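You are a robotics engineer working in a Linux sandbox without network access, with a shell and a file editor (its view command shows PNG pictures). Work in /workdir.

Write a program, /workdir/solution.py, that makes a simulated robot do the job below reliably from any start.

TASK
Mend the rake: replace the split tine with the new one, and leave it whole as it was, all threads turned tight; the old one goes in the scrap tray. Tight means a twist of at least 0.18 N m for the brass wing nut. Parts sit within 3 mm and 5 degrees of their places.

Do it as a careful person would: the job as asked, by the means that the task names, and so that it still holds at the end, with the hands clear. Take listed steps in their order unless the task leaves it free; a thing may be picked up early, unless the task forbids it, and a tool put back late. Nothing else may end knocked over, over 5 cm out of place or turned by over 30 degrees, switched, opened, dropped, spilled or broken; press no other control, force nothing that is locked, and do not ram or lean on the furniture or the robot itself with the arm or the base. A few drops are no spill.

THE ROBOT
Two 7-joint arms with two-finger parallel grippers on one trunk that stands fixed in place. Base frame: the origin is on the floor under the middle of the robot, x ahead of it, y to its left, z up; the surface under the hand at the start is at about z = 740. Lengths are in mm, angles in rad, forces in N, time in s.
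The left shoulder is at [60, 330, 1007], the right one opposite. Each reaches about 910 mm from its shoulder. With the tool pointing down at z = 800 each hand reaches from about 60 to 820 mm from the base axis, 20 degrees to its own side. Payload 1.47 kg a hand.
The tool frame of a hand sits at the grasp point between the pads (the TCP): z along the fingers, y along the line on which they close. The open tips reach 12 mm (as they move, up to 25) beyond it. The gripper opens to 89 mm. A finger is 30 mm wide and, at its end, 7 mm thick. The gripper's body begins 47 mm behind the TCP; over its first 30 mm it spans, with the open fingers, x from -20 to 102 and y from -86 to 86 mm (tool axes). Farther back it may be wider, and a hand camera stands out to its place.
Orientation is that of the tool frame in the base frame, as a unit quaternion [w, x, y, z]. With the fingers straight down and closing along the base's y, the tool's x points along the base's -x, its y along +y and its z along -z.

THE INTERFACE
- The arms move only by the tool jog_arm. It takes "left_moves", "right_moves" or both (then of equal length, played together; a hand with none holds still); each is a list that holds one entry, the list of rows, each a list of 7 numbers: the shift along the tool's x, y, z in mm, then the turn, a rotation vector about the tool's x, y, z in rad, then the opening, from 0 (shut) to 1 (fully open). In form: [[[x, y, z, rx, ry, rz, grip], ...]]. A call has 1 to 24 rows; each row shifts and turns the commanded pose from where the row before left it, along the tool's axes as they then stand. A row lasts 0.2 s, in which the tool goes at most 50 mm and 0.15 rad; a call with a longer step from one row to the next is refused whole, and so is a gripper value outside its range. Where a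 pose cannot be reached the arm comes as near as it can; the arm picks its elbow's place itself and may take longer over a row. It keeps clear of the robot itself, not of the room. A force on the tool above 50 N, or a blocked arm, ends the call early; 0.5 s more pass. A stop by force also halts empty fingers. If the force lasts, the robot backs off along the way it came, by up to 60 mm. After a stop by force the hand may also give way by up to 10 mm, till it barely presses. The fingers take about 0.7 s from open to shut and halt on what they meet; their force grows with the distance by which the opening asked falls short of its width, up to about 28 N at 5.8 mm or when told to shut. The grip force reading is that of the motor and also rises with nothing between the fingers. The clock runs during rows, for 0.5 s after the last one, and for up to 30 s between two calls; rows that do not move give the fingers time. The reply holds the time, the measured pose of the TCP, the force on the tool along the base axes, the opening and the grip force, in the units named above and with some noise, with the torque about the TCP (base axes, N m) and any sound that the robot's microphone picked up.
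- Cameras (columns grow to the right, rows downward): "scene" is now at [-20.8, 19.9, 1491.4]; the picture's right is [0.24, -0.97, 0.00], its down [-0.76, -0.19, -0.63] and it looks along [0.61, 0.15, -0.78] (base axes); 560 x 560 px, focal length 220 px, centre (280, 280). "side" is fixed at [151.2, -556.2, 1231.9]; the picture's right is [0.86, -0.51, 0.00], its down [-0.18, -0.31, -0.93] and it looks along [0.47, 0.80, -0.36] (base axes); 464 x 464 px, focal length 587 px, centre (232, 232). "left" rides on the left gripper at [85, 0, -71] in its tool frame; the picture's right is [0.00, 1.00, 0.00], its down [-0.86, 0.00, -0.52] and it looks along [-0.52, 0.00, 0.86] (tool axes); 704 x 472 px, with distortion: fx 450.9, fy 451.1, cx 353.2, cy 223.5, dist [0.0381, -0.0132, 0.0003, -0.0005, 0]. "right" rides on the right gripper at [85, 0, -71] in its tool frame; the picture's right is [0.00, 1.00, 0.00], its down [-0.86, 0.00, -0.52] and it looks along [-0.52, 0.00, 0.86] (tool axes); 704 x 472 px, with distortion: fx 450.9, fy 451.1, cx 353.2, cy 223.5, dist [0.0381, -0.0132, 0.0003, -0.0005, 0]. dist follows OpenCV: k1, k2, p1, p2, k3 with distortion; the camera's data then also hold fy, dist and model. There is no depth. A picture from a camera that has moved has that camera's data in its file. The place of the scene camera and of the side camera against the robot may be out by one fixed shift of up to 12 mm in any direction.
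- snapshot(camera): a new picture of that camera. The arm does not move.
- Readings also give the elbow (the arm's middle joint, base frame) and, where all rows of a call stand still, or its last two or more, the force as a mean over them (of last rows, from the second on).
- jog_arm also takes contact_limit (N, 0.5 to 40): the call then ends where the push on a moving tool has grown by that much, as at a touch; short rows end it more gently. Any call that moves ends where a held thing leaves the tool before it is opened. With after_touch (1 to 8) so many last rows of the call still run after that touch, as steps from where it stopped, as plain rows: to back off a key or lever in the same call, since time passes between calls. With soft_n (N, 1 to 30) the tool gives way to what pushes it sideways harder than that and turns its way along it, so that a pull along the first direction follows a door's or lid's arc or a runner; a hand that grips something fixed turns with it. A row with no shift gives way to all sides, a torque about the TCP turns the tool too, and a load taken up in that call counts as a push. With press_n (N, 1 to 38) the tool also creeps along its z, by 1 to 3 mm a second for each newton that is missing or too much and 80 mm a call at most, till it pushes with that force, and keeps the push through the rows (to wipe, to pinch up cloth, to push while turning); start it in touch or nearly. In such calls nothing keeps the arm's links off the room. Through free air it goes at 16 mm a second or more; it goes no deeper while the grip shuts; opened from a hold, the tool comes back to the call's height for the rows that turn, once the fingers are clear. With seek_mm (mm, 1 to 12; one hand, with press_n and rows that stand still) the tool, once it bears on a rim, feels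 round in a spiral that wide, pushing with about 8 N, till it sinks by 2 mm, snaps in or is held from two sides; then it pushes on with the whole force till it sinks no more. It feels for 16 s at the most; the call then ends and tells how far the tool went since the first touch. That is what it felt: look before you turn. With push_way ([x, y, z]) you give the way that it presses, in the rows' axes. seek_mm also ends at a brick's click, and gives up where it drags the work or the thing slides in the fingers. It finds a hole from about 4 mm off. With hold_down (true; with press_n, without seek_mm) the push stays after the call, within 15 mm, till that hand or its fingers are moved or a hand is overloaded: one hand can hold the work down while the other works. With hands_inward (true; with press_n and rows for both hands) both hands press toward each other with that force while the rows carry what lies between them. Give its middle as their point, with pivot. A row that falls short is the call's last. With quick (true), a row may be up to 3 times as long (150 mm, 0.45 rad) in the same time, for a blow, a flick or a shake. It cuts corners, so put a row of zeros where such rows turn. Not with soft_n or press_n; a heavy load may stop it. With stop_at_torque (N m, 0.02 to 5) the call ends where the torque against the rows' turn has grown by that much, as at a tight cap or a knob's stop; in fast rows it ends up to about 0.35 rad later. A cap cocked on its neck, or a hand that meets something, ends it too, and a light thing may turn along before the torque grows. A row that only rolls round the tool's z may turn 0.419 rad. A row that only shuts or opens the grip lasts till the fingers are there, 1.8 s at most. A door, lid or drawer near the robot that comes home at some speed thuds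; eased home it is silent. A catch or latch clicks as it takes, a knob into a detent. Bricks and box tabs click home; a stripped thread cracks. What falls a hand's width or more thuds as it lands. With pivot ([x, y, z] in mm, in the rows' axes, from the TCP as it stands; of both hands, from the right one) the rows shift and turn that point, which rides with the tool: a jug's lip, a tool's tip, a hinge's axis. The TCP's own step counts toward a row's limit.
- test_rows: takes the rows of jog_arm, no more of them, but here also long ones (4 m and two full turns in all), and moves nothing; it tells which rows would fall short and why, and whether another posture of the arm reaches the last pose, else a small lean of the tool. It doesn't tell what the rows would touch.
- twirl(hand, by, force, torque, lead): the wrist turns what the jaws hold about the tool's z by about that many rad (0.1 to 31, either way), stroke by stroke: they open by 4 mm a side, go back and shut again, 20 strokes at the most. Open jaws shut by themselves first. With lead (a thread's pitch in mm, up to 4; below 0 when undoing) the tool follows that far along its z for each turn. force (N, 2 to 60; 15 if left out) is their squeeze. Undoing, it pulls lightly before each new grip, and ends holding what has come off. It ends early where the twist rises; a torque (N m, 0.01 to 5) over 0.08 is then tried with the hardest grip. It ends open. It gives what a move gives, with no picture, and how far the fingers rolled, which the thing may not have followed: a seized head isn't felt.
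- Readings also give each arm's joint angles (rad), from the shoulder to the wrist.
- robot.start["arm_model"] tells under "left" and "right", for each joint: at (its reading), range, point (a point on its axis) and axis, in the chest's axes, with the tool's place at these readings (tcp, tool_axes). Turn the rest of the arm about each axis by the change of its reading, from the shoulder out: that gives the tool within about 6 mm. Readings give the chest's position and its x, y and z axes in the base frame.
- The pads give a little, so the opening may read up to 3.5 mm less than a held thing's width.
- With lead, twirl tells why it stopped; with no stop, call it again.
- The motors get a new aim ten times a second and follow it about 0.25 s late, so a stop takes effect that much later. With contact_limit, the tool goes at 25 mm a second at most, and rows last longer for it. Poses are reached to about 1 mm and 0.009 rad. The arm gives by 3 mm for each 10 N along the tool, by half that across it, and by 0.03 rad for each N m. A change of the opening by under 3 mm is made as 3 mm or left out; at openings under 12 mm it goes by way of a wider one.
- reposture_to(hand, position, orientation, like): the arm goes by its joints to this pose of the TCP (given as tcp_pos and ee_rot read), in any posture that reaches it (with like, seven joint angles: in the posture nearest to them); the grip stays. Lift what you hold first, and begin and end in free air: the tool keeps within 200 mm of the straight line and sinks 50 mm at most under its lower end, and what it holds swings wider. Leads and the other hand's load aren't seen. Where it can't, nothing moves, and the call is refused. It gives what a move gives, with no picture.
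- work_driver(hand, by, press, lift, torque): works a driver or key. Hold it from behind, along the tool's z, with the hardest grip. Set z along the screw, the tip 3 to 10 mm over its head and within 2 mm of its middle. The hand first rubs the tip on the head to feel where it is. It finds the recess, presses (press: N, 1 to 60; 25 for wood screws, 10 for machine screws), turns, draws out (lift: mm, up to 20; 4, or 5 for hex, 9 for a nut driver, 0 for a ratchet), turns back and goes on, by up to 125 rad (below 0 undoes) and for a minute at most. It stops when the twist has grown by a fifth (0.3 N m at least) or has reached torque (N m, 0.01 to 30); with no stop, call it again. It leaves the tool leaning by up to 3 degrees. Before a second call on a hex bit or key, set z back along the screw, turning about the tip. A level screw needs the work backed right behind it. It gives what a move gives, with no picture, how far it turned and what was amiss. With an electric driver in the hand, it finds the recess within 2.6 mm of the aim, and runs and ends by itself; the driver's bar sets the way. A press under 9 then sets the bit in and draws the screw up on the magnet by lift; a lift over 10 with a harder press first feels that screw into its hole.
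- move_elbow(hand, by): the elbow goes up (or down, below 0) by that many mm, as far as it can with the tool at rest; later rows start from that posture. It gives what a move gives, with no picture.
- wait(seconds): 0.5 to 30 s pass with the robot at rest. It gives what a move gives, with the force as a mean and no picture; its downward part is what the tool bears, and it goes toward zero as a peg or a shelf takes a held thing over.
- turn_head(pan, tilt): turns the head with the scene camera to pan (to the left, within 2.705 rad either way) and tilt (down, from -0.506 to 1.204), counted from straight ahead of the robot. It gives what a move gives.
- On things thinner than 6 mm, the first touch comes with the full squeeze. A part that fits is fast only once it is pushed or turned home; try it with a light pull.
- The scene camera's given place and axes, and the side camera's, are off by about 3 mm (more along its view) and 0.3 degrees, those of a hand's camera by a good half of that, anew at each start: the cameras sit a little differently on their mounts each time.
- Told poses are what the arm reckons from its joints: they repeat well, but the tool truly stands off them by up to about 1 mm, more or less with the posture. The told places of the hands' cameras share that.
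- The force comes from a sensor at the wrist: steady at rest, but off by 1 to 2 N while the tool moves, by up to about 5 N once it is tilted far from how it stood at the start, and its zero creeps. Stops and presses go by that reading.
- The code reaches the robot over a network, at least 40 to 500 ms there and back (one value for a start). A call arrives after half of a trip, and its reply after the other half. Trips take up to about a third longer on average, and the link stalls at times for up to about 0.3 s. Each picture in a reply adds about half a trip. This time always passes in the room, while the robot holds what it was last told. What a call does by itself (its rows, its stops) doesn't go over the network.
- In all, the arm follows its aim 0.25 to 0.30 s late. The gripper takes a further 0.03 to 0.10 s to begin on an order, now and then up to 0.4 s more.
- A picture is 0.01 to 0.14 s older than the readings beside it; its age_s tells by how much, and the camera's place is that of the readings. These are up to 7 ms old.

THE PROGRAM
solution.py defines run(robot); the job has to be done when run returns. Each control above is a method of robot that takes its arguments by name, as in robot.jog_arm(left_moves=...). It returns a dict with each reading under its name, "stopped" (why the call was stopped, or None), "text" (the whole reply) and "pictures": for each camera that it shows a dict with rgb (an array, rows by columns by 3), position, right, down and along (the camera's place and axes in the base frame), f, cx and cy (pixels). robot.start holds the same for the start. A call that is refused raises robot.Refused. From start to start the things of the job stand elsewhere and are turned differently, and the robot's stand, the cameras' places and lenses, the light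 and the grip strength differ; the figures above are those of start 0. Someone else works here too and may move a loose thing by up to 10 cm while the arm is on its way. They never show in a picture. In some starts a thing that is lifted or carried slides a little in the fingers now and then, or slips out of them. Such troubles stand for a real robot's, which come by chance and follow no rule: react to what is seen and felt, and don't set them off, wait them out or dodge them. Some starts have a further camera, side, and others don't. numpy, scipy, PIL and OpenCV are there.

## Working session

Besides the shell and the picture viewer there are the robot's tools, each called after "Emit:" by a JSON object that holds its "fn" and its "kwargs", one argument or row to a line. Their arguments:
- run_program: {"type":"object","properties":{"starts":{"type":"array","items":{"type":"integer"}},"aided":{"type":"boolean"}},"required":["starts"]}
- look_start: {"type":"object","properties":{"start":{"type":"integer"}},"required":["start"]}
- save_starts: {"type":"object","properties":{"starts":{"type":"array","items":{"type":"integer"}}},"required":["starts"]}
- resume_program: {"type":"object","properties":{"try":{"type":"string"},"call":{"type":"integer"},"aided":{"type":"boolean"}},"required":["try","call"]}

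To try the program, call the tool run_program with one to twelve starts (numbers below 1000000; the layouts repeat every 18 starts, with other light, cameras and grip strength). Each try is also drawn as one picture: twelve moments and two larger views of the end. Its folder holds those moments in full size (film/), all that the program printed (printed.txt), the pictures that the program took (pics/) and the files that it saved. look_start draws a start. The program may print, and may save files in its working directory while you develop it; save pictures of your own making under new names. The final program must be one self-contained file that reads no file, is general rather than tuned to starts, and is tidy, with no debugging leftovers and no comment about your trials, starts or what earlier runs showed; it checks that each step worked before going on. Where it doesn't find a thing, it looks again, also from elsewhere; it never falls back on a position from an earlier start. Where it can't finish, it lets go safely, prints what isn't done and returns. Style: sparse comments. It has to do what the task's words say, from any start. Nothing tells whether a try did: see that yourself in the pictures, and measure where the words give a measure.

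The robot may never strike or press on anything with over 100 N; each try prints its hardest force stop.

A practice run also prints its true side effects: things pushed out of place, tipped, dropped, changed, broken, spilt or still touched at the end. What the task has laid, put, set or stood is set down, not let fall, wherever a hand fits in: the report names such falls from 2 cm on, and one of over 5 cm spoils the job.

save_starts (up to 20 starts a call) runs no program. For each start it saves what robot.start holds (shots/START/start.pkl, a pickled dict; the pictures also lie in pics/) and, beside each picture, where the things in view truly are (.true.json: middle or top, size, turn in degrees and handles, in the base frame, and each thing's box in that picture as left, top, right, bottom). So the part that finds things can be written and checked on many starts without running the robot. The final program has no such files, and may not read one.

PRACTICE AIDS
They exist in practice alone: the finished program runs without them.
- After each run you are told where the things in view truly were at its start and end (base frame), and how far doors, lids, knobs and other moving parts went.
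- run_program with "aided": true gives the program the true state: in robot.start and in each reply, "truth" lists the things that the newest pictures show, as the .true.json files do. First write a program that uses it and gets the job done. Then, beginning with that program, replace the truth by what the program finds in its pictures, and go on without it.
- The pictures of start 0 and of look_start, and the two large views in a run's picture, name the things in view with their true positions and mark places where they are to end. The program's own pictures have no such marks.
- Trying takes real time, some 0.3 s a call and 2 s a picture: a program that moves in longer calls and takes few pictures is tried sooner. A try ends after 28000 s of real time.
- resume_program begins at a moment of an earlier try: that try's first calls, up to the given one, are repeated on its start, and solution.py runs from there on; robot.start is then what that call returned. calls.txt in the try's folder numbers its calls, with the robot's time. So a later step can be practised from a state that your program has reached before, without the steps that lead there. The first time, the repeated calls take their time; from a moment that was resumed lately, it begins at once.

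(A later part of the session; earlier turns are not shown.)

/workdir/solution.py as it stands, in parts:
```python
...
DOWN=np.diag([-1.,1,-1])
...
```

Emit:
{"fn": "run_program", "kwargs": {
  "starts": [1,2,5,7,12,16],
  "aided": true
}}

```text
start 1: the program ran to its end; ended at 5 s after 7 calls; force stops 0; side effects: none; picture: runs/005_start1/film.png
truly, at the start (base frame, mm): tine middle [570.0, 214.0, 812.0], turned -90.0 degrees; tine middle [570.0, 186.0, 812.0], turned -90.0 degrees; tine middle [570.0, 158.0, 812.0], turned -90.0 degrees; tine middle [570.0, 130.0, 812.0], turned -90.0 degrees; tine middle [570.0, -120.0, 798.0], turned -90.0 degrees; tine middle [570.0, 74.0, 812.0], turned -90.0 degrees; tine middle [570.0, 46.0, 812.0], turned -90.0 degrees; keeper strip middle [570.0, 130.0, 868.0], turned -90.0 degrees; brass wing nut middle [570.0, 242.0, 884.0], turned -90.0 degrees; brass wing nut middle [570.0, 18.0, 884.0], turned -90.0 degrees; split tine middle [570.0, 102.0, 812.0], turned -90.0 degrees; rake scrap top [713.0, 287.0, 744.0], turned -78.0 degrees; olive rake middle [684.0, 130.0, 853.0], turned -90.0 degrees; scrap tray middle [713.0, 287.0, 752.0], turned -78.0 degrees
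truly, at the end (base frame, mm): tine middle [570.0, 214.0, 812.0], turned -90.0 degrees; tine middle [570.0, 186.0, 812.0], turned -90.0 degrees; tine middle [570.0, 158.0, 812.0], turned -90.0 degrees; tine middle [570.0, 130.0, 812.0], turned -90.0 degrees; tine middle [570.0, -120.0, 798.0], turned -90.0 degrees; tine middle [570.0, 74.0, 812.0], turned -90.0 degrees; tine middle [570.0, 46.0, 812.0], turned -90.0 degrees; keeper strip middle [570.0, 130.0, 868.0], turned -90.0 degrees; brass wing nut middle [570.0, 242.0, 884.0], turned -90.0 degrees; brass wing nut middle [570.0, 18.0, 884.0], turned -90.0 degrees; split tine middle [570.0, 102.0, 812.0], turned -90.0 degrees; rake scrap top [713.0, 287.0, 744.0], turned -78.0 degrees; olive rake middle [684.0, 130.0, 853.0], turned -90.0 degrees; scrap tray middle [713.0, 287.0, 752.0], turned -78.0 degrees; leaflet middle [969.0, 357.0, 873.0], turned -80.0 degrees
both t=2.4 l p=[569.8 242.  924.6] yaw=-0.0 z=[0. 0.] F=[0.2, 0.0, -0.1] T=[-0.02, 0.03, -0.02] w=88.8 gf=0.0 j7=2.871 al=[6.283, -0.349]
both t=2.4 r p=[569.8  18.2 924.7] yaw=-0.0 z=[0. 0.] F=[-0.5, 0.6, 0.7] T=[-0.09, -0.07, 0.01] w=88.8 gf=0.0 j7=-2.574 al=[6.109, -0.524]
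real 5.926483154296875
real 8.8000168800354
both t=4.4 l p=[569.9 241.9 924.1] yaw=31.8 z=[0.08 0.14] F=[-0.2, 0.4, -0.6] T=[-0.06, -0.03, 0.01] w=46.5 gf=0.0 j7=3.06 al=[6.109, 0.0]
    >> left hand out of reach, approached as far as the arm can: row 5 (row 5: joint 7 at its end (1 is at the shoulder); short by 0.0 mm and 0.105 rad)
both t=4.4 r p=[570.6  18.3 925.1] yaw=-37.4 z=[0.04 0.11] F=[-0.5, 0.5, -0.1] T=[-0.06, -0.07, 0.0] w=46.8 gf=0.1 j7=-1.957 al=[5.411, -1.222]
    >> left hand out of reach, approached as far as the arm can: row 5 (row 5: joint 7 at its end (1 is at the shoulder); short by 0.0 mm and 0.105 rad)
real 12.209259986877441
refused row 1 steps farther than a row can; nothing moved
real 15.481752872467041

start 2: the program ran to its end; ended at 7 s after 7 calls; force stops 0; side effects: none; picture: runs/005_start2/film.png
truly, at the start (base frame, mm): tine middle [670.0, 14.0, 812.0], turned -90.0 degrees; tine middle [670.0, -14.0, 812.0], turned -90.0 degrees; tine middle [670.0, -42.0, 812.0], turned -90.0 degrees; tine middle [670.0, -70.0, 812.0], turned -90.0 degrees; tine middle [670.0, -320.0, 798.0], turned -90.0 degrees; tine middle [670.0, -126.0, 812.0], turned -90.0 degrees; tine middle [670.0, -154.0, 812.0], turned -90.0 degrees; keeper strip middle [670.0, -70.0, 868.0], turned -90.0 degrees; brass wing nut middle [670.0, 42.0, 884.0], turned -90.0 degrees; brass wing nut middle [670.0, -182.0, 884.0], turned -90.0 degrees; split tine middle [670.0, -98.0, 812.0], turned -90.0 degrees; rake scrap top [771.0, 180.0, 744.0], turned -107.0 degrees
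truly, at the end (base frame, mm): tine middle [670.0, 14.0, 812.0], turned -90.0 degrees; tine middle [670.0, -14.0, 812.0], turned -90.0 degrees; tine middle [670.0, -42.0, 812.0], turned -90.0 degrees; tine middle [670.0, -70.0, 812.0], turned -90.0 degrees; tine middle [670.0, -320.0, 798.0], turned -90.0 degrees; tine middle [670.0, -126.0, 812.0], turned -90.0 degrees; tine middle [670.0, -154.0, 812.0], turned -90.0 degrees; keeper strip middle [670.0, -70.0, 868.0], turned -90.0 degrees; brass wing nut middle [670.0, 42.0, 884.0], turned -90.0 degrees; brass wing nut middle [670.0, -182.0, 884.0], turned -90.0 degrees; split tine middle [670.0, -98.0, 812.0], turned -90.0 degrees; rake scrap top [771.0, 180.0, 744.0], turned -107.0 degrees; olive rake middle [784.0, -70.0, 853.0], turned -90.0 degrees; scrap tray middle [771.0, 180.0, 752.0], turned -107.0 degrees
both t=3.3 l p=[670.   41.5 925.2] yaw=-0.0 z=[0.11 0.  ] F=[0.1, -0.1, 0.3] T=[0.01, 0.01, 0.0] w=88.8 gf=0.1 j7=-2.876 al=[0.175, -6.109]
both t=3.3 r p=[ 670.4 -182.1  925. ] yaw=-0.0 z=[0. 0.] F=[0.0, 0.0, -0.1] T=[0.01, 0.01, -0.01] w=88.8 gf=0.1 j7=-3.061 al=[6.283, 0.0]
real 5.702678442001343
real 8.24684739112854
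both t=6.9 l p=[670.   41.7 924.8] yaw=90.0 z=[ 0.   -0.16] F=[0.0, -0.2, 0.1] T=[0.03, 0.01, 0.0] w=46.5 gf=0.1 j7=-1.368 al=[1.745, -4.538]
both t=6.9 r p=[ 670.  -182.3  925.3] yaw=-90.2 z=[0.08 0.08] F=[0.1, 0.0, 0.1] T=[0.01, 0.03, -0.01] w=45.9 gf=0.0 j7=-1.576 al=[4.887, -1.571]
real 14.325405359268188
refused row 1 steps farther than a row can; nothing moved
real 17.389487981796265

start 5: the program ran to its end; ended at 7 s after 7 calls; force stops 0; side effects: none; picture: runs/005_start5/film.png
truly, at the start (base frame, mm): tine middle [670.0, 114.0, 812.0], turned -90.0 degrees; tine middle [670.0, 86.0, 812.0], turned -90.0 degrees; tine middle [670.0, 58.0, 812.0], turned -90.0 degrees; tine middle [670.0, 30.0, 812.0], turned -90.0 degrees; tine middle [670.0, -220.0, 798.0], turned -90.0 degrees; tine middle [670.0, -26.0, 812.0], turned -90.0 degrees; tine middle [670.0, -54.0, 812.0], turned -90.0 degrees; keeper strip middle [670.0, 30.0, 868.0], turned -90.0 degrees; brass wing nut middle [670.0, 142.0, 884.0], turned -90.0 degrees; brass wing nut middle [670.0, -82.0, 884.0], turned -90.0 degrees; split tine middle [670.0, 2.0, 812.0], turned -90.0 degrees; rake scrap top [726.0, 307.0, 744.0], turned -100.0 degrees
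truly, at the end (base frame, mm): tine middle [670.0, 114.0, 812.0], turned -90.0 degrees; tine middle [670.0, 86.0, 812.0], turned -90.0 degrees; tine middle [670.0, 58.0, 812.0], turned -90.0 degrees; tine middle [670.0, 30.0, 812.0], turned -90.0 degrees; tine middle [670.0, -220.0, 798.0], turned -90.0 degrees; tine middle [670.0, -26.0, 812.0], turned -90.0 degrees; tine middle [670.0, -54.0, 812.0], turned -90.0 degrees; keeper strip middle [670.0, 30.0, 868.0], turned -90.0 degrees; brass wing nut middle [670.0, 142.0, 884.0], turned -90.0 degrees; brass wing nut middle [670.0, -82.0, 884.0], turned -90.0 degrees; split tine middle [670.0, 2.0, 812.0], turned -90.0 degrees; rake scrap top [726.0, 307.0, 744.0], turned -100.0 degrees; olive rake middle [784.0, 30.0, 853.0], turned -90.0 degrees; scrap tray middle [726.0, 307.0, 752.0], turned -100.0 degrees; leaflet middle [1057.0, 282.0, 873.0], turned -96.0 degrees
both t=3.0 l p=[669.5 141.7 924.3] yaw=-0.0 z=[0. 0.] F=[0.0, 0.1, 0.4] T=[-0.02, 0.0, 0.0] w=88.8 gf=0.0 j7=-3.06 al=[0.0, -6.283]
both t=3.0 r p=[669.7 -81.3 924.4] yaw=-0.1 z=[ 0.11 -0.  ] F=[0.1, -0.2, 0.3] T=[0.03, 0.0, 0.0] w=88.8 gf=0.0 j7=-2.859 al=[6.283, -0.175]
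real 5.474828720092773
real 7.802284002304077
both t=6.6 l p=[669.7 142.1 924.4] yaw=89.8 z=[-0.   -0.16] F=[-0.1, 0.1, 0.0] T=[0.0, -0.01, 0.0] w=46.4 gf=0.0 j7=-1.576 al=[1.571, -4.712]
both t=6.6 r p=[670.1 -81.1 924.7] yaw=-89.8 z=[-0.    0.16] F=[0.4, 0.2, 0.2] T=[-0.02, 0.06, 0.0] w=46.0 gf=0.0 j7=-1.388 al=[4.712, -1.745]
real 12.954509258270264
refused row 1 steps farther than a row can; nothing moved
real 16.10733962059021

start 7: the program ran to its end; ended at 8 s after 7 calls; force stops 0; side effects: none; picture: runs/005_start7/film.png
truly, at the start (base frame, mm): tine middle [670.0, 64.0, 812.0], turned -90.0 degrees; tine middle [670.0, 36.0, 812.0], turned -90.0 degrees; tine middle [670.0, 8.0, 812.0], turned -90.0 degrees; tine middle [670.0, -20.0, 812.0], turned -90.0 degrees; tine middle [670.0, -270.0, 798.0], turned -90.0 degrees; tine middle [670.0, -76.0, 812.0], turned -90.0 degrees; tine middle [670.0, -104.0, 812.0], turned -90.0 degrees; keeper strip middle [670.0, -20.0, 868.0], turned -90.0 degrees; brass wing nut middle [670.0, 92.0, 884.0], turned -90.0 degrees; brass wing nut middle [670.0, -132.0, 884.0], turned -90.0 degrees; split tine middle [670.0, -48.0, 812.0], turned -90.0 degrees; rake scrap top [702.0, 307.0, 744.0], turned -117.0 degrees
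truly, at the end (base frame, mm): tine middle [670.0, 64.0, 812.0], turned -90.0 degrees; tine middle [670.0, 36.0, 812.0], turned -90.0 degrees; tine middle [670.0, 8.0, 812.0], turned -90.0 degrees; tine middle [670.0, -20.0, 812.0], turned -90.0 degrees; tine middle [670.0, -270.0, 798.0], turned -90.0 degrees; tine middle [670.0, -76.0, 812.0], turned -90.0 degrees; tine middle [670.0, -104.0, 812.0], turned -90.0 degrees; keeper strip middle [670.0, -20.0, 868.0], turned -90.0 degrees; brass wing nut middle [670.0, 92.0, 884.0], turned -90.0 degrees; brass wing nut middle [670.0, -132.0, 884.0], turned -90.0 degrees; split tine middle [670.0, -48.0, 812.0], turned -90.0 degrees; rake scrap top [702.0, 307.0, 744.0], turned -117.0 degrees; olive rake middle [784.0, -20.0, 853.0], turned -90.0 degrees; scrap tray middle [702.0, 307.0, 752.0], turned -117.0 degrees; leaflet middle [1090.0, 158.0, 873.0], turned -92.0 degrees
both t=3.1 l p=[670.1  91.9 923.8] yaw=-0.0 z=[0.   0.11] F=[-0.1, 0.0, 0.2] T=[-0.02, -0.03, 0.0] w=88.8 gf=0.0 j7=-2.953 al=[0.175, -6.283]
both t=3.1 r p=[ 670.  -131.2  925. ] yaw=-0.1 z=[0. 0.] F=[-0.3, 0.3, 0.1] T=[-0.03, -0.04, 0.01] w=88.8 gf=0.1 j7=-3.007 al=[6.283, -0.175]
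real 7.425772190093994
real 10.865692853927612
both t=7.2 l p=[670.1  92.3 924.5] yaw=90.0 z=[0.16 0.  ] F=[0.0, 0.3, -0.1] T=[-0.05, -0.01, 0.0] w=46.0 gf=0.0 j7=-1.471 al=[1.745, -4.712]
both t=7.2 r p=[ 669.9 -131.4  924.8] yaw=-89.9 z=[0.08 0.08] F=[-0.1, -0.2, -0.3] T=[0.02, -0.02, 0.0] w=46.8 gf=0.0 j7=-1.538 al=[4.712, -1.745]
real 17.297287940979004
refused row 1 steps farther than a row can; nothing moved
real 21.70312738418579

start 12: the program ran to its end; ended at 10 s after 7 calls; force stops 0; side effects: none; picture: runs/005_start12/film.png
truly, at the start (base frame, mm): tine middle [570.0, -36.0, 812.0], turned -90.0 degrees; tine middle [570.0, -64.0, 812.0], turned -90.0 degrees; tine middle [570.0, -92.0, 812.0], turned -90.0 degrees; tine middle [570.0, -120.0, 812.0], turned -90.0 degrees; tine middle [570.0, -370.0, 798.0], turned -90.0 degrees; tine middle [570.0, -176.0, 812.0], turned -90.0 degrees; tine middle [570.0, -204.0, 812.0], turned -90.0 degrees; keeper strip middle [570.0, -120.0, 868.0], turned -90.0 degrees; brass wing nut middle [570.0, -8.0, 884.0], turned -90.0 degrees; brass wing nut middle [570.0, -232.0, 884.0], turned -90.0 degrees; split tine middle [570.0, -148.0, 812.0], turned -90.0 degrees; rake scrap top [601.0, 206.0, 744.0], turned -66.0 degrees; olive rake middle [684.0, -120.0, 853.0], turned -90.0 degrees; scrap tray middle [601.0, 206.0, 752.0], turned -66.0 degrees
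truly, at the end (base frame, mm): tine middle [570.0, -36.0, 812.0], turned -90.0 degrees; tine middle [570.0, -64.0, 812.0], turned -90.0 degrees; tine middle [570.0, -92.0, 812.0], turned -90.0 degrees; tine middle [570.0, -120.0, 812.0], turned -90.0 degrees; tine middle [570.0, -370.0, 798.0], turned -90.0 degrees; tine middle [570.0, -176.0, 812.0], turned -90.0 degrees; tine middle [570.0, -204.0, 812.0], turned -90.0 degrees; keeper strip middle [570.0, -120.0, 868.0], turned -90.0 degrees; brass wing nut middle [570.0, -8.0, 884.0], turned -90.0 degrees; brass wing nut middle [570.0, -232.0, 884.0], turned -90.0 degrees; split tine middle [570.0, -148.0, 812.0], turned -90.0 degrees; rake scrap top [601.0, 206.0, 744.0], turned -66.0 degrees; olive rake middle [684.0, -120.0, 853.0], turned -90.0 degrees; scrap tray middle [601.0, 206.0, 752.0], turned -66.0 degrees; leaflet middle [906.0, 271.0, 873.0], turned -82.0 degrees
both t=3.0 l p=[570.7  -8.6 925.5] yaw=-0.0 z=[0. 0.] F=[-0.1, 0.1, -0.1] T=[0.0, -0.01, 0.0] w=88.7 gf=0.2 j7=-2.616 al=[0.524, -6.109]
both t=3.0 r p=[ 569.6 -231.9  924.6] yaw=-0.0 z=[0. 0.] F=[0.2, 0.2, 0.3] T=[-0.03, 0.02, 0.0] w=88.7 gf=0.2 j7=-3.058 al=[6.283, 0.0]
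real 6.410184621810913
real 10.559227466583252
both t=8.0 l p=[570.5  -8.4 925.6] yaw=89.8 z=[-0.   -0.16] F=[0.2, -0.4, 0.0] T=[0.05, 0.02, 0.0] w=46.4 gf=0.0 j7=-1.148 al=[2.094, -4.538]
both t=8.0 r p=[ 570.  -231.9  924.8] yaw=-90.1 z=[-0.08  0.08] F=[0.0, 0.2, 0.1] T=[-0.02, 0.0, 0.0] w=46.4 gf=0.0 j7=-1.534 al=[5.061, -1.571]
real 17.673752784729004
refused row 1 steps farther than a row can; nothing moved
real 23.311893224716187

start 16: the program ran to its end; ended at 8 s after 7 calls; force stops 0; side effects: none; picture: runs/005_start16/film.png
truly, at the start (base frame, mm): tine middle [670.0, 114.0, 812.0], turned -90.0 degrees; tine middle [670.0, 86.0, 812.0], turned -90.0 degrees; tine middle [670.0, 58.0, 812.0], turned -90.0 degrees; tine middle [670.0, 30.0, 812.0], turned -90.0 degrees; tine middle [670.0, -220.0, 798.0], turned -90.0 degrees; tine middle [670.0, -26.0, 812.0], turned -90.0 degrees; tine middle [670.0, -54.0, 812.0], turned -90.0 degrees; keeper strip middle [670.0, 30.0, 868.0], turned -90.0 degrees; brass wing nut middle [670.0, 142.0, 884.0], turned -90.0 degrees; brass wing nut middle [670.0, -82.0, 884.0], turned -90.0 degrees; split tine middle [670.0, 2.0, 812.0], turned -90.0 degrees; rake scrap top [596.0, 318.0, 744.0], turned -117.0 degrees; scrap tray middle [596.0, 318.0, 752.0], turned -117.0 degrees
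truly, at the end (base frame, mm): tine middle [670.0, 114.0, 812.0], turned -90.0 degrees; tine middle [670.0, 86.0, 812.0], turned -90.0 degrees; tine middle [670.0, 58.0, 812.0], turned -90.0 degrees; tine middle [670.0, 30.0, 812.0], turned -90.0 degrees; tine middle [670.0, -220.0, 798.0], turned -90.0 degrees; tine middle [670.0, -26.0, 812.0], turned -90.0 degrees; keeper strip middle [670.0, 30.0, 868.0], turned -90.0 degrees; brass wing nut middle [670.0, 142.0, 884.0], turned -90.0 degrees; brass wing nut middle [670.0, -82.0, 884.0], turned -90.0 degrees; split tine middle [670.0, 2.0, 812.0], turned -90.0 degrees; rake scrap top [596.0, 318.0, 744.0], turned -117.0 degrees; olive rake middle [784.0, 30.0, 853.0], turned -90.0 degrees; scrap tray middle [596.0, 318.0, 752.0], turned -117.0 degrees; leaflet middle [1048.0, 224.0, 873.0], turned -86.0 degrees
both t=3.1 l p=[670.1 141.6 925.1] yaw=-0.0 z=[0. 0.] F=[-0.1, -0.2, 0.0] T=[0.02, -0.01, 0.0] w=88.9 gf=0.2 j7=-2.503 al=[0.698, -5.585]
both t=3.1 r p=[670.7 -81.9 925. ] yaw=-0.0 z=[0. 0.] F=[-0.1, 0.0, -0.2] T=[0.0, -0.02, 0.01] w=88.9 gf=0.0 j7=-2.88 al=[6.283, -0.175]
real 6.683597564697266
real 10.021057605743408
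both t=7.2 l p=[670.  142.  925.5] yaw=90.1 z=[-0.16 -0.  ] F=[-0.2, -0.3, -0.3] T=[0.03, -0.02, 0.0] w=46.3 gf=0.1 j7=-0.979 al=[2.269, -4.014]
both t=7.2 r p=[670.8 -81.9 925.2] yaw=-89.9 z=[0.08 0.08] F=[-0.3, 0.0, -0.6] T=[0.02, -0.04, 0.0] w=46.3 gf=0.1 j7=-1.395 al=[4.712, -1.745]
real 16.658973932266235
refused row 1 steps farther than a row can; nothing moved
real 20.854729413986206
```

```bash
cd /workdir/runs; for d in $(ls -d */ | tail -6); do echo $d; stat -c '%y' $d/printed.txt; cat $d/printed.txt | cut -c1-220; done
```

```text
005_start1/
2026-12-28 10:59:38.093798293 +0000
both t=2.4 l p=[569.8 242.  924.6] yaw=-0.0 z=[0. 0.] F=[0.2, 0.0, -0.1] T=[-0.02, 0.03, -0.02] w=88.8 gf=0.0 j7=2.871 al=[6.283, -0.349]
both t=2.4 r p=[569.8  18.2 924.7] yaw=-0.0 z=[0. 0.] F=[-0.5, 0.6, 0.7] T=[-0.09, -0.07, 0.01] w=88.8 gf=0.0 j7=-2.574 al=[6.109, -0.524]
real 5.926483154296875
real 8.8000168800354
both t=4.4 l p=[569.9 241.9 924.1] yaw=31.8 z=[0.08 0.14] F=[-0.2, 0.4, -0.6] T=[-0.06, -0.03, 0.01] w=46.5 gf=0.0 j7=3.06 al=[6.109, 0.0]
    >> left hand out of reach, approached as far as the arm can: row 5 (row 5: joint 7 at its end (1 is at the shoulder); short by 0.0 mm and 0.105 rad)
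both t=4.4 r p=[570.6  18.3 925.1] yaw=-37.4 z=[0.04 0.11] F=[-0.5, 0.5, -0.1] T=[-0.06, -0.07, 0.0] w=46.8 gf=0.1 j7=-1.957 al=[5.411, -1.222]
    >> left hand out of reach, approached as far as the arm can: row 5 (row 5: joint 7 at its end (1 is at the shoulder); short by 0.0 mm and 0.105 rad)
real 12.209259986877441
refused row 1 steps farther than a row can; nothing moved
real 15.481752872467041
005_start12/
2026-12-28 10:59:46.030510900 +0000
both t=3.0 l p=[570.7  -8.6 925.5] yaw=-0.0 z=[0. 0.] F=[-0.1, 0.1, -0.1] T=[0.0, -0.01, 0.0] w=88.7 gf=0.2 j7=-2.616 al=[0.524, -6.109]
both t=3.0 r p=[ 569.6 -231.9  924.6] yaw=-0.0 z=[0. 0.] F=[0.2, 0.2, 0.3] T=[-0.03, 0.02, 0.0] w=88.7 gf=0.2 j7=-3.058 al=[6.283, 0.0]
real 6.410184621810913
real 10.559227466583252
both t=8.0 l p=[570.5  -8.4 925.6] yaw=89.8 z=[-0.   -0.16] F=[0.2, -0.4, 0.0] T=[0.05, 0.02, 0.0] w=46.4 gf=0.0 j7=-1.148 al=[2.094, -4.538]
both t=8.0 r p=[ 570.  -231.9  924.8] yaw=-90.1 z=[-0.08  0.08] F=[0.0, 0.2, 0.1] T=[-0.02, 0.0, 0.0] w=46.4 gf=0.0 j7=-1.534 al=[5.061, -1.571]
real 17.673752784729004
refused row 1 steps farther than a row can; nothing moved
real 23.311893224716187
005_start16/
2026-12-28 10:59:45.251588753 +0000
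both t=3.1 l p=[670.1 141.6 925.1] yaw=-0.0 z=[0. 0.] F=[-0.1, -0.2, 0.0] T=[0.02, -0.01, 0.0] w=88.9 gf=0.2 j7=-2.503 al=[0.698, -5.585]
both t=3.1 r p=[670.7 -81.9 925. ] yaw=-0.0 z=[0. 0.] F=[-0.1, 0.0, -0.2] T=[0.0, -0.02, 0.01] w=88.9 gf=0.0 j7=-2.88 al=[6.283, -0.175]
real 6.683597564697266
real 10.021057605743408
both t=7.2 l p=[670.  142.  925.5] yaw=90.1 z=[-0.16 -0.  ] F=[-0.2, -0.3, -0.3] T=[0.03, -0.02, 0.0] w=46.3 gf=0.1 j7=-0.979 al=[2.269, -4.014]
both t=7.2 r p=[670.8 -81.9 925.2] yaw=-89.9 z=[0.08 0.08] F=[-0.3, 0.0, -0.6] T=[0.02, -0.04, 0.0] w=46.3 gf=0.1 j7=-1.395 al=[4.712, -1.745]
real 16.658973932266235
refused row 1 steps farther than a row can; nothing moved
real 20.854729413986206
005_start2/
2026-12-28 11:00:16.229601770 +0000
both t=3.3 l p=[670.   41.5 925.2] yaw=-0.0 z=[0.11 0.  ] F=[0.1, -0.1, 0.3] T=[0.01, 0.01, 0.0] w=88.8 gf=0.1 j7=-2.876 al=[0.175, -6.109]
both t=3.3 r p=[ 670.4 -182.1  925. ] yaw=-0.0 z=[0. 0.] F=[0.0, 0.0, -0.1] T=[0.01, 0.01, -0.01] w=88.8 gf=0.1 j7=-3.061 al=[6.283, 0.0]
real 5.702678442001343
real 8.24684739112854
both t=6.9 l p=[670.   41.7 924.8] yaw=90.0 z=[ 0.   -0.16] F=[0.0, -0.2, 0.1] T=[0.03, 0.01, 0.0] w=46.5 gf=0.1 j7=-1.368 al=[1.745, -4.538]
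both t=6.9 r p=[ 670.  -182.3  925.3] yaw=-90.2 z=[0.08 0.08] F=[0.1, 0.0, 0.1] T=[0.01, 0.03, -0.01] w=45.9 gf=0.0 j7=-1.576 al=[4.887, -1.571]
real 14.325405359268188
refused row 1 steps farther than a row can; nothing moved
real 17.389487981796265
005_start5/
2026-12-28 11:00:13.523173384 +0000
both t=3.0 l p=[669.5 141.7 924.3] yaw=-0.0 z=[0. 0.] F=[0.0, 0.1, 0.4] T=[-0.02, 0.0, 0.0] w=88.8 gf=0.0 j7=-3.06 al=[0.0, -6.283]
both t=3.0 r p=[669.7 -81.3 924.4] yaw=-0.1 z=[ 0.11 -0.  ] F=[0.1, -0.2, 0.3] T=[0.03, 0.0, 0.0] w=88.8 gf=0.0 j7=-2.859 al=[6.283, -0.175]
real 5.474828720092773
real 7.802284002304077
both t=6.6 l p=[669.7 142.1 924.4] yaw=89.8 z=[-0.   -0.16] F=[-0.1, 0.1, 0.0] T=[0.0, -0.01, 0.0] w=46.4 gf=0.0 j7=-1.576 al=[1.571, -4.712]
both t=6.6 r p=[670.1 -81.1 924.7] yaw=-89.8 z=[-0.    0.16] F=[0.4, 0.2, 0.2] T=[-0.02, 0.06, 0.0] w=46.0 gf=0.0 j7=-1.388 al=[4.712, -1.745]
real 12.954509258270264
refused row 1 steps farther than a row can; nothing moved
real 16.10733962059021
005_start7/
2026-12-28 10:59:45.343729649 +0000
both t=3.1 l p=[670.1  91.9 923.8] yaw=-0.0 z=[0.   0.11] F=[-0.1, 0.0, 0.2] T=[-0.02, -0.03, 0.0] w=88.8 gf=0.0 j7=-2.953 al=[0.175, -6.283]
both t=3.1 r p=[ 670.  -131.2  925. ] yaw=-0.1 z=[0. 0.] F=[-0.3, 0.3, 0.1] T=[-0.03, -0.04, 0.01] w=88.8 gf=0.1 j7=-3.007 al=[6.283, -0.175]
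real 7.425772190093994
real 10.865692853927612
both t=7.2 l p=[670.1  92.3 924.5] yaw=90.0 z=[0.16 0.  ] F=[0.0, 0.3, -0.1] T=[-0.05, -0.01, 0.0] w=46.0 gf=0.0 j7=-1.471 al=[1.745, -4.712]
both t=7.2 r p=[ 669.9 -131.4  924.8] yaw=-89.9 z=[0.08 0.08] F=[-0.1, -0.2, -0.3] T=[0.02, -0.02, 0.0] w=46.8 gf=0.0 j7=-1.538 al=[4.712, -1.745]
real 17.297287940979004
refused row 1 steps farther than a row can; nothing moved
real 21.70312738418579
```

```bash
cd /workdir/dev; cat > motion.py <<'E'
import numpy as np, cv2, pickle, time
from scipy.spatial.transform import Rotation as Rot
np.set_printoptions(precision=2, suppress=True, linewidth=200)
LOG=open('log.txt','w')
def log(*a): print(*a,file=LOG,flush=True)
HANDS=('left','right'); SIDE={'left':1,'right':-1}
UP=np.array([0,0,1.]); DOWN=np.diag([-1.,1,-1]); SPAN=88.8
def turn(v): return Rot.from_rotvec(v).as_matrix()
def rotvec(R): return Rot.from_matrix(R).as_rotvec()
def heading(a): return np.array([np.cos(a),np.sin(a),0.])
def attitude(yaw,lean=(0,0,0)): return turn(lean)@turn(yaw*UP)@DOWN
def split(R):
    axis=np.cross(-UP,R[:,2]); s=np.linalg.norm(axis)
    lean=axis/max(s,1e-9)*np.arctan2(s,-R[2,2])
    return rotvec(turn(-lean)@R@DOWN)[2],lean
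def near(a,ref,period=2*np.pi): return a+period*np.round((ref-a)/period)
class Bot:
    def __init__(s,robot):
        s.r=robot; s.last=dict(robot.start); s.calls=0
        s.opening={h:(0 if s.last[h+'_grip_force']>5 else min(1,s.last[h+'_grip_width']/SPAN)) for h in HANDS}
        s.aim={h:s.pose(h) for h in HANDS}
    def pose(s,h):
        q=s.last[h+'_ee_rot']
        return np.array(s.last[h+'_tcp_pos'],float),Rot.from_quat([*q[1:],q[0]]).as_matrix()
    def yaw(s,h):
        p,R=s.aim[h]
        return near(split(R)[0],np.pi+np.arctan2(p[1]-330*SIDE[h],p[0]-60)+SIDE[h]*s.last[h+'_joint angles'][6])
    def note(s,rep,hands,tag):
        s.last.update(rep); s.calls+=1
        for h in hands:
            p,R=s.pose(h); y,l=split(R)
            log(f"{s.calls} {tag} t={rep.get('time')} {h[0]} p={p} e={p-s.aim[h][0]} yaw={np.degrees(y)%360:.1f} l={np.degrees(l[:2])} F={rep.get(h+'_contact_force')} T={rep.get(h+'_torque')} w={rep.get(h+'_grip_width')} gf={rep.get(h+'_grip_force')} j7={rep.get(h+'_joint angles')[6]}")
        extra=[l for l in rep['text'].split('\n') if not l.startswith(('time','left_','right_','chest','head','left joints','right joints'))]
        if extra: log('    >>',' | '.join(extra))
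    def still(s,h,n=2): return [[0,0,0,0,0,0,s.opening[h]]]*n
    def roll(s,h,angle,step=0.41):
        n=int(np.ceil(abs(angle)/step-1e-6))
        return [[0,0,0,0,0,angle/n,s.opening[h]] for _ in range(n)]
    def jaws(s,h,width):
        s.opening[h]=min(1.,width/SPAN); return s.still(h,1)
    def path(s,h,goals,step=45):
        p,R=s.aim[h]; yaw,lean=s.yaw(h),split(R)[1]; rows=[]
        for g in goals:
            p1=np.array(g[0],float); yaw1=g[1] if len(g)>1 and g[1] is not None else yaw
            lean1=np.array(g[2],float) if len(g)>2 else lean
            if abs(yaw1-yaw)>0.6:
                rows+=s.roll(h,yaw-yaw1); yaw=yaw1; R=attitude(yaw,lean)
            n=int(np.ceil(max(np.linalg.norm(p1-p)/step,(abs(yaw1-yaw)+np.linalg.norm(lean1-lean))/0.14,1e-6)))
            p0=p
            for k in np.arange(1,n+1)/n:
                pk,Rk=p0+(p1-p0)*k,attitude(yaw+(yaw1-yaw)*k,lean+(lean1-lean)*k)
                rows.append([*(R.T@(pk-p)),*rotvec(R.T@Rk),s.opening[h]]); p,R=pk,Rk
            yaw,lean=yaw1,lean1
        return rows
    def play(s,rows,tag='',**kw):
        n=max(map(len,rows.values()))
        rows={h:r+[[0,0,0,0,0,0,r[-1][6]]]*(n-len(r)) for h,r in rows.items()}
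        for i in range(0,n,24):
            part={h:[[float(v) for v in r] for r in rr[i:i+24]] for h,rr in rows.items()}
            rep=s.r.jog_arm(**{h+'_moves':[r] for h,r in part.items()},**kw)
            s.last.update(rep)
            cut=bool(rep['stopped']) or 'out of reach' in rep['text'] or 'press_n' in kw
            for h in rows:
                p,R=s.aim[h]
                for r in part[h]: p=p+R@r[:3]; R=R@turn(r[3:6])
                s.aim[h]=s.pose(h) if cut else (p,R)
            s.note(rep,rows,tag)
            if cut: return False
        return True
    def go(s,h,*goals,step=45,tag='go',still=2,**kw):
        return s.play({h:s.path(h,goals,step)+s.still(h,0 if kw else still)},tag,**kw)
    def go2(s,goals,step=45,tag='go2',still=2,**kw):
        return s.play({h:s.path(h,g,step)+s.still(h,still) for h,g in goals.items()},tag,**kw)
    def grip(s,h,w): return s.play({h:s.jaws(h,w)},'grip')
    def snap(s,cam,name):
        rep=s.r.snapshot(camera=cam); pic=rep['pictures'][cam]; s.calls+=1
        if 'truth' in rep: s.last['truth']=rep['truth']
        pickle.dump({'pic':pic,'rep':{k:v for k,v in s.last.items() if k not in('pictures','arm_model')}},open(f'{s.calls:03d}_{name}_{cam}.pkl','wb'))
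        log(s.calls,'snap',name,cam)
        return pic
    def find(s,name): return [t for t in s.last.get('truth',[]) if t['name']==name]
    def show(s,*names):
        for t in s.last.get('truth') or []:
            if t['name'] in names: log('       T',t['name'],t['centre'],t['yaw'],t['tilt'],t['foot_top_z'])
E
cat > a1.py <<'E'
D=np.radians; NUT='brass wing nut'
def run(robot):
    b=Bot(robot); Z=np.zeros(3)
    c=np.array(b.find('keeper strip')[0]['centre']); c[2]=0
    tray=b.find('rake scrap')[0]
    N={h:c+[0,112*SIDE[h],0] for h in HANDS}
    for h in HANDS: b.jaws(h,46)
    b.go2({h:[(b.aim[h][0],D(270)),(N[h]+930*UP,)] for h in HANDS})
    for h in HANDS: b.snap(h,'nut270')
    b.go2({h:[(N[h]+930*UP,D(90))] for h in HANDS})
    for h in HANDS: b.snap(h,'nut90')
    b.go2({h:[(N[h]+901*UP,)] for h in HANDS})
    for h in HANDS: b.snap(h,'nutlow')
    rows={h:[] for h in HANDS}
    for h in HANDS:
        for k in range(13):
            if k: rows[h]+=b.jaws(h,46)+b.roll(h,np.pi)+b.still(h,1)
            rows[h]+=b.jaws(h,0)+[[0,0,-0.5,0,0,0,0]]+b.roll(h,-np.pi)+b.still(h,1)
    b.play(rows,'undo'); b.show(NUT,'keeper strip')
    b.go2({h:[(b.aim[h][0]+3*UP,)] for h in HANDS}); b.show(NUT,'keeper strip')
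    b.go2({h:[(N[h]+922*UP,)] for h in HANDS},step=4); b.show(NUT,'keeper strip')
    for h in HANDS: b.snap(h,'nutup')
    P={h:c+[-150,175*SIDE[h],0] for h in HANDS}
    b.go2({h:[(P[h]+922*UP,),(P[h]+775*UP,)] for h in HANDS})
    for h in HANDS: b.snap(h,'nutheld')
    b.show(NUT)
    parked={}
    for h in HANDS:
        b.go(h,(P[h]+760*UP,),step=2,contact_limit=2,tag='touch'); parked[h]=b.pose(h)[0]; b.show(NUT)
    b.play({h:b.jaws(h,46) for h in HANDS})
    b.go2({h:[(P[h]+800*UP,)] for h in HANDS})
    for h in HANDS: b.snap(h,'nutparked')
    b.show(NUT)
    b.go2({h:[(P[h]+930*UP,),(N[h]+925*UP,)] for h in HANDS})
    for h in HANDS: b.snap(h,'stud')
    k='left' if c[1]>=0 else 'right'; o='right' if k=='left' else 'left'; s=SIDE[k]
    ky=D(270) if k=='left' else D(90)
    G=c+[0,55*s,0]; rest={h:np.array([400,300*SIDE[h],1000.]) for h in HANDS}
    b.go2({o:[(rest[o],)],k:[(N[k]+925*UP,ky),(G+915*UP,)]})
    b.snap(k,'keeperabove')
    b.go(k,(G+888*UP,)); b.snap(k,'keeperopen'); b.grip(k,0); b.snap(k,'keeperref'); b.show('keeper strip')
    b.go(k,(G+918*UP,),step=4); b.snap(k,'keeperup'); b.show('keeper strip')
    KP=G+[-140,0,0]
    b.go(k,(KP+918*UP,),(KP+775*UP,)); b.snap(k,'keeperheld')
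    b.go(k,(KP+760*UP,),step=2,contact_limit=2,tag='touch'); kp=b.pose(k)[0]
    b.grip(k,46); b.go(k,(KP+800*UP,)); b.snap(k,'keeperparked'); b.show('keeper strip')
    b.go(k,(KP+930*UP,))
    if k=='right': b.go(k,(rest[k],))
    h='left'; t=D(30); lean=np.array([-t,0,0]); R=attitude(D(90),lean)
    T=c+[0,-28,0]; b.jaws(h,34)
    corner=np.array([-15,0,25.])
    tcp=lambda q,R: q-R@corner
    g=tcp(T+[0,6,849],R)
    b.go(h,(b.aim[h][0],D(90)),(g+45*UP,D(90),lean)); b.snap(h,'heads')
    b.go(h,(g,),step=15); b.snap(h,'headlow'); b.grip(h,0); b.snap(h,'oldgrip')
    b.go(h,(g+10*UP,),step=3); b.show('split tine')
    b.go(h,(g+60*UP,),step=10); b.show('split tine')
    b.go(h,(g+120*UP,),step=20); b.snap(h,'oldup'); b.show('split tine')
    head=R.T@(T+855*UP-g); axis=R.T@-UP
    tc=np.array(tray['top']); ty=near(D(tray['yaw']),D(270),np.pi); e=heading(ty)
    ln=np.cross(e,UP)*D(20); R2=attitude(ty,ln); a=R2@axis
    log('axis',a,'e',e)
    tip=tc+e*48+2*UP
    p=tip-a*93-R2@head
    mid=np.array([min(p[0],620),p[1],1000])
    b.go(h,(mid,),(mid,ty),(mid,ty,Z)); b.snap(h,'tray')
    b.go(h,(np.array([*p[:2],900]),ty,ln)); b.snap(h,'tray2')
    b.go(h,(p,)); b.show('split tine','scrap tray')
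    th0=np.arccos(-a[2])
    for th in np.linspace(th0,D(83),4)[1:]:
        b.go(h,(tip-93*(e*np.sin(th)-UP*np.cos(th))-R2@head-2*UP,),step=4); b.show('split tine','scrap tray')
    b.snap(h,'oldlaid')
    b.grip(h,30); b.go(h,(b.aim[h][0]+100*UP,)); b.snap(h,'trayafter'); b.show('split tine','scrap tray')
    h='right'; t=D(20); lean=np.array([t,0,0]); R=attitude(D(270),lean); H=c+[0,-250,0]; b.jaws(h,40)
    g=tcp(H+[0,-9,835],R)
    b.go2({'left':[(np.array([*b.aim['left'][0][:2],950]),),(rest['left'],D(270),Z)],h:[(g+60*UP,D(270),lean)]}); b.snap(h,'new')
    b.go(h,(g,),step=15); b.snap(h,'newlow'); b.grip(h,0); b.snap(h,'newgrip')
    b.go(h,(g+10*UP,),step=3); b.go(h,(g+150*UP,),step=20); b.snap(h,'newup')
    g2=g+T-H+14*UP
    b.go(h,(np.array([*g2[:2],g[2]+150]),),(g2+95*UP,)); b.snap(h,'hole')
    b.go(h,(g2-2*UP,),step=5,contact_limit=4,tag='insert'); b.snap(h,'newin'); b.show('tine')
    b.grip(h,34); b.go(h,(g2+45*UP,)); b.snap(h,'headsafter'); b.show('tine')
    b.jaws(h,46)
    b.go2({h:[(N[h]+925*UP,D(270),Z)] for h in HANDS})
    for h in HANDS: b.snap(h,'barestud')
    b.go2({o:[(rest[o],)],k:[(KP+925*UP,ky),(KP+800*UP,)]}); b.snap(k,'keeperparked'); b.show('keeper strip')
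    b.go(k,(kp,)); b.grip(k,0); b.snap(k,'keeperheld')
    b.go(k,(KP+918*UP,),(G+918*UP,),(G+904*UP,)); b.snap(k,'keeperover'); b.show('keeper strip','olive rake')
    b.go(k,(G+884*UP,),step=2,contact_limit=3,tag='keeperdown'); b.snap(k,'keeperdown'); b.show('keeper strip','olive rake')
    b.grip(k,46); b.go(k,(G+925*UP,)); b.show('keeper strip')
    b.go2({h:[(P[h]+925*UP,D(270)),(P[h]+800*UP,)] for h in HANDS})
    for h in HANDS: b.snap(h,'nutparked')
    b.go2({h:[(parked[h],)] for h in HANDS}); b.play({h:b.jaws(h,0) for h in HANDS})
    b.go2({h:[(P[h]+922*UP,),(N[h]+922*UP,),(N[h]+917*UP,)] for h in HANDS})
    for h in HANDS: b.snap(h,'nutover')
    b.show(NUT,'keeper strip')
    for h in HANDS:
        b.go(h,(N[h]+900*UP,),step=2,contact_limit=3,tag='nutdown'); b.show(NUT); b.snap(h,'nutdown')
    for k in range(10):
        rows={h:(b.jaws(h,46)+b.roll(h,-np.pi)+[[0,0,-0.3,0,0,0,46/SPAN]]+b.jaws(h,0) if k else [])+[[0,0,0.8,0,0,0,0]]+b.roll(h,np.pi)+b.still(h,2) for h in HANDS}
        ok=b.play(rows,'screw%d'%k,stop_at_torque=0.15); b.show(NUT)
        if not ok: break
    for h in HANDS:
        for k in range(5):
            b.play({h:b.jaws(h,46)+b.roll(h,-np.pi)+b.still(h,1)+b.jaws(h,0)},'back')
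            ok=b.play({h:[[0,0,0.5,0,0,0,0]]+b.roll(h,np.pi,0.15)},'slow',stop_at_torque=0.1); b.show(NUT)
            if not ok: break
        for k in range(20):
            b.play({h:b.roll(h,0.03)+b.still(h,2)},'tight'); b.show(NUT)
            if b.last[h+'_torque'][2]>0.27: break
        b.grip(h,46); b.go(h,(N[h]+930*UP,)); b.snap(h,'final')
    print('time',b.last['time'])
E
cat motion.py a1.py > ../solution.py; python3 -c "
import ast;ast.parse(open('../solution.py').read())"
```

```text
(no output)
```

Emit:
{"fn": "run_program", "kwargs": {
  "starts": [0,2,5,12],
  "aided": true
}}

```text
start 0: the program ran to its end; ended at 409 s after 179 calls; force stops 0; side effects: none; picture: runs/006_start0/film.png
truly, at the start (base frame, mm): tine middle [570.0, 164.0, 812.0], turned -90.0 degrees; tine middle [570.0, 136.0, 812.0], turned -90.0 degrees; tine middle [570.0, 108.0, 812.0], turned -90.0 degrees; tine middle [570.0, 80.0, 812.0], turned -90.0 degrees; tine middle [570.0, -170.0, 798.0], turned -90.0 degrees; tine middle [570.0, 24.0, 812.0], turned -90.0 degrees; tine middle [570.0, -4.0, 812.0], turned -90.0 degrees; keeper strip middle [570.0, 80.0, 868.0], turned -90.0 degrees; brass wing nut middle [570.0, 192.0, 884.0], turned -90.0 degrees; brass wing nut middle [570.0, -32.0, 884.0], turned -90.0 degrees; split tine middle [570.0, 52.0, 812.0], turned -90.0 degrees; rake scrap top [664.0, 287.0, 744.0], turned -64.0 degrees; olive rake middle [684.0, 80.0, 853.0], turned -90.0 degrees; scrap tray middle [664.0, 287.0, 752.0], turned -64.0 degrees
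truly, at the end (base frame, mm): tine middle [570.0, 165.0, 812.0], turned -91.0 degrees; tine middle [570.0, 137.0, 812.0], turned -90.0 degrees; tine middle [570.0, 109.0, 812.0], turned -91.0 degrees; tine middle [570.0, 81.0, 812.0], turned -90.0 degrees; tine middle [570.0, 52.0, 812.0], turned -79.0 degrees; tine middle [570.0, 25.0, 812.0], turned -90.0 degrees; tine middle [570.0, -3.0, 812.0], turned -90.0 degrees; keeper strip middle [556.0, 81.0, 867.0], turned -98.0 degrees; brass wing nut middle [487.0, 137.0, 750.0], turned -144.0 degrees; brass wing nut middle [569.0, -31.0, 884.0], turned -112.0 degrees; split tine middle [659.0, 287.0, 750.0], turned 30.0 degrees; rake scrap top [662.0, 291.0, 744.0], turned -64.0 degrees; olive rake middle [684.0, 80.0, 853.0], turned -90.0 degrees; scrap tray middle [662.0, 291.0, 752.0], turned -64.0 degrees; leaflet middle [969.0, 309.0, 873.0], turned -80.0 degrees
time 408.1

start 2: the program ran to its end; ended at 350 s after 180 calls; force stops 0; side effects: none; picture: runs/006_start2/film.png
truly, at the start (base frame, mm): tine middle [670.0, 14.0, 812.0], turned -90.0 degrees; tine middle [670.0, -14.0, 812.0], turned -90.0 degrees; tine middle [670.0, -42.0, 812.0], turned -90.0 degrees; tine middle [670.0, -70.0, 812.0], turned -90.0 degrees; tine middle [670.0, -320.0, 798.0], turned -90.0 degrees; tine middle [670.0, -126.0, 812.0], turned -90.0 degrees; tine middle [670.0, -154.0, 812.0], turned -90.0 degrees; keeper strip middle [670.0, -70.0, 868.0], turned -90.0 degrees; brass wing nut middle [670.0, 42.0, 884.0], turned -90.0 degrees; brass wing nut middle [670.0, -182.0, 884.0], turned -90.0 degrees; split tine middle [670.0, -98.0, 812.0], turned -90.0 degrees; rake scrap top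 [771.0, 180.0, 744.0], turned -107.0 degrees
truly, at the end (base frame, mm): tine middle [670.0, 13.0, 812.0], turned -90.0 degrees; tine middle [670.0, -15.0, 812.0], turned -90.0 degrees; tine middle [669.0, -42.0, 812.0], turned -90.0 degrees; tine middle [669.0, -70.0, 812.0], turned -90.0 degrees; tine middle [669.0, -99.0, 812.0], turned -88.0 degrees; tine middle [669.0, -126.0, 812.0], turned -90.0 degrees; tine middle [669.0, -154.0, 812.0], turned -90.0 degrees; keeper strip middle [669.0, -70.0, 868.0], turned -90.0 degrees; brass wing nut middle [670.0, 42.0, 884.0], turned 7.0 degrees; brass wing nut middle [669.0, -182.0, 885.0], turned -112.0 degrees; split tine middle [753.0, 199.0, 750.0], turned -8.0 degrees; rake scrap top [771.0, 180.0, 744.0], turned -107.0 degrees; olive rake middle [784.0, -71.0, 853.0], turned -90.0 degrees; scrap tray middle [771.0, 180.0, 752.0], turned -107.0 degrees
time 350.3

start 5: the program ran to its end; ended at 332 s after 170 calls; force stops 0; side effects: none; picture: runs/006_start5/film.png
truly, at the start (base frame, mm): tine middle [670.0, 114.0, 812.0], turned -90.0 degrees; tine middle [670.0, 86.0, 812.0], turned -90.0 degrees; tine middle [670.0, 58.0, 812.0], turned -90.0 degrees; tine middle [670.0, 30.0, 812.0], turned -90.0 degrees; tine middle [670.0, -220.0, 798.0], turned -90.0 degrees; tine middle [670.0, -26.0, 812.0], turned -90.0 degrees; tine middle [670.0, -54.0, 812.0], turned -90.0 degrees; keeper strip middle [670.0, 30.0, 868.0], turned -90.0 degrees; brass wing nut middle [670.0, 142.0, 884.0], turned -90.0 degrees; brass wing nut middle [670.0, -82.0, 884.0], turned -90.0 degrees; split tine middle [670.0, 2.0, 812.0], turned -90.0 degrees; rake scrap top [726.0, 307.0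, 744.0], turned -100.0 degrees
truly, at the end (base frame, mm): tine middle [670.0, 115.0, 812.0], turned -96.0 degrees; tine middle [670.0, 87.0, 812.0], turned -97.0 degrees; tine middle [670.0, 59.0, 812.0], turned -92.0 degrees; tine middle [670.0, 31.0, 812.0], turned -91.0 degrees; tine middle [669.0, 3.0, 812.0], turned -89.0 degrees; tine middle [670.0, -25.0, 812.0], turned -92.0 degrees; tine middle [669.0, -53.0, 812.0], turned -92.0 degrees; keeper strip middle [592.0, -24.0, 746.0], turned -90.0 degrees; brass wing nut middle [671.0, 143.0, 884.0], turned 67.0 degrees; brass wing nut middle [669.0, -81.0, 884.0], turned 66.0 degrees; split tine middle [726.0, 309.0, 750.0], turned 20.0 degrees; rake scrap top [727.0, 312.0, 744.0], turned -100.0 degrees; olive rake middle [784.0, 30.0, 853.0], turned -90.0 degrees; scrap tray middle [727.0, 312.0, 752.0], turned -100.0 degrees; leaflet middle [1057.0, 282.0, 873.0], turned -96.0 degrees
time 331.7

start 12: the program ran to its end; ended at 433 s after 181 calls; force stops 0; side effects: none; picture: runs/006_start12/film.png
truly, at the start (base frame, mm): tine middle [570.0, -36.0, 812.0], turned -90.0 degrees; tine middle [570.0, -64.0, 812.0], turned -90.0 degrees; tine middle [570.0, -92.0, 812.0], turned -90.0 degrees; tine middle [570.0, -120.0, 812.0], turned -90.0 degrees; tine middle [570.0, -370.0, 798.0], turned -90.0 degrees; tine middle [570.0, -176.0, 812.0], turned -90.0 degrees; tine middle [570.0, -204.0, 812.0], turned -90.0 degrees; keeper strip middle [570.0, -120.0, 868.0], turned -90.0 degrees; brass wing nut middle [570.0, -8.0, 884.0], turned -90.0 degrees; brass wing nut middle [570.0, -232.0, 884.0], turned -90.0 degrees; split tine middle [570.0, -148.0, 812.0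], turned -90.0 degrees; rake scrap top [601.0, 206.0, 744.0], turned -66.0 degrees; olive rake middle [684.0, -120.0, 853.0], turned -90.0 degrees; scrap tray middle [601.0, 206.0, 752.0], turned -66.0 degrees
truly, at the end (base frame, mm): tine middle [570.0, -37.0, 812.0], turned -94.0 degrees; tine middle [570.0, -65.0, 812.0], turned -92.0 degrees; tine middle [571.0, -93.0, 812.0], turned -93.0 degrees; tine middle [570.0, -121.0, 812.0], turned -94.0 degrees; tine middle [570.0, -149.0, 812.0], turned -82.0 degrees; tine middle [570.0, -177.0, 812.0], turned -91.0 degrees; tine middle [570.0, -205.0, 812.0], turned -91.0 degrees; keeper strip middle [570.0, -120.0, 868.0], turned -90.0 degrees; brass wing nut middle [571.0, -9.0, 884.0], turned 7.0 degrees; brass wing nut middle [571.0, -233.0, 885.0], turned -114.0 degrees; split tine middle [600.0, 208.0, 750.0], turned 43.0 degrees; rake scrap top [599.0, 210.0, 744.0], turned -66.0 degrees; olive rake middle [685.0, -121.0, 853.0], turned -90.0 degrees; scrap tray middle [599.0, 210.0, 752.0], turned -66.0 degrees; leaflet middle [906.0, 271.0, 873.0], turned -82.0 degrees
time 432.3
```

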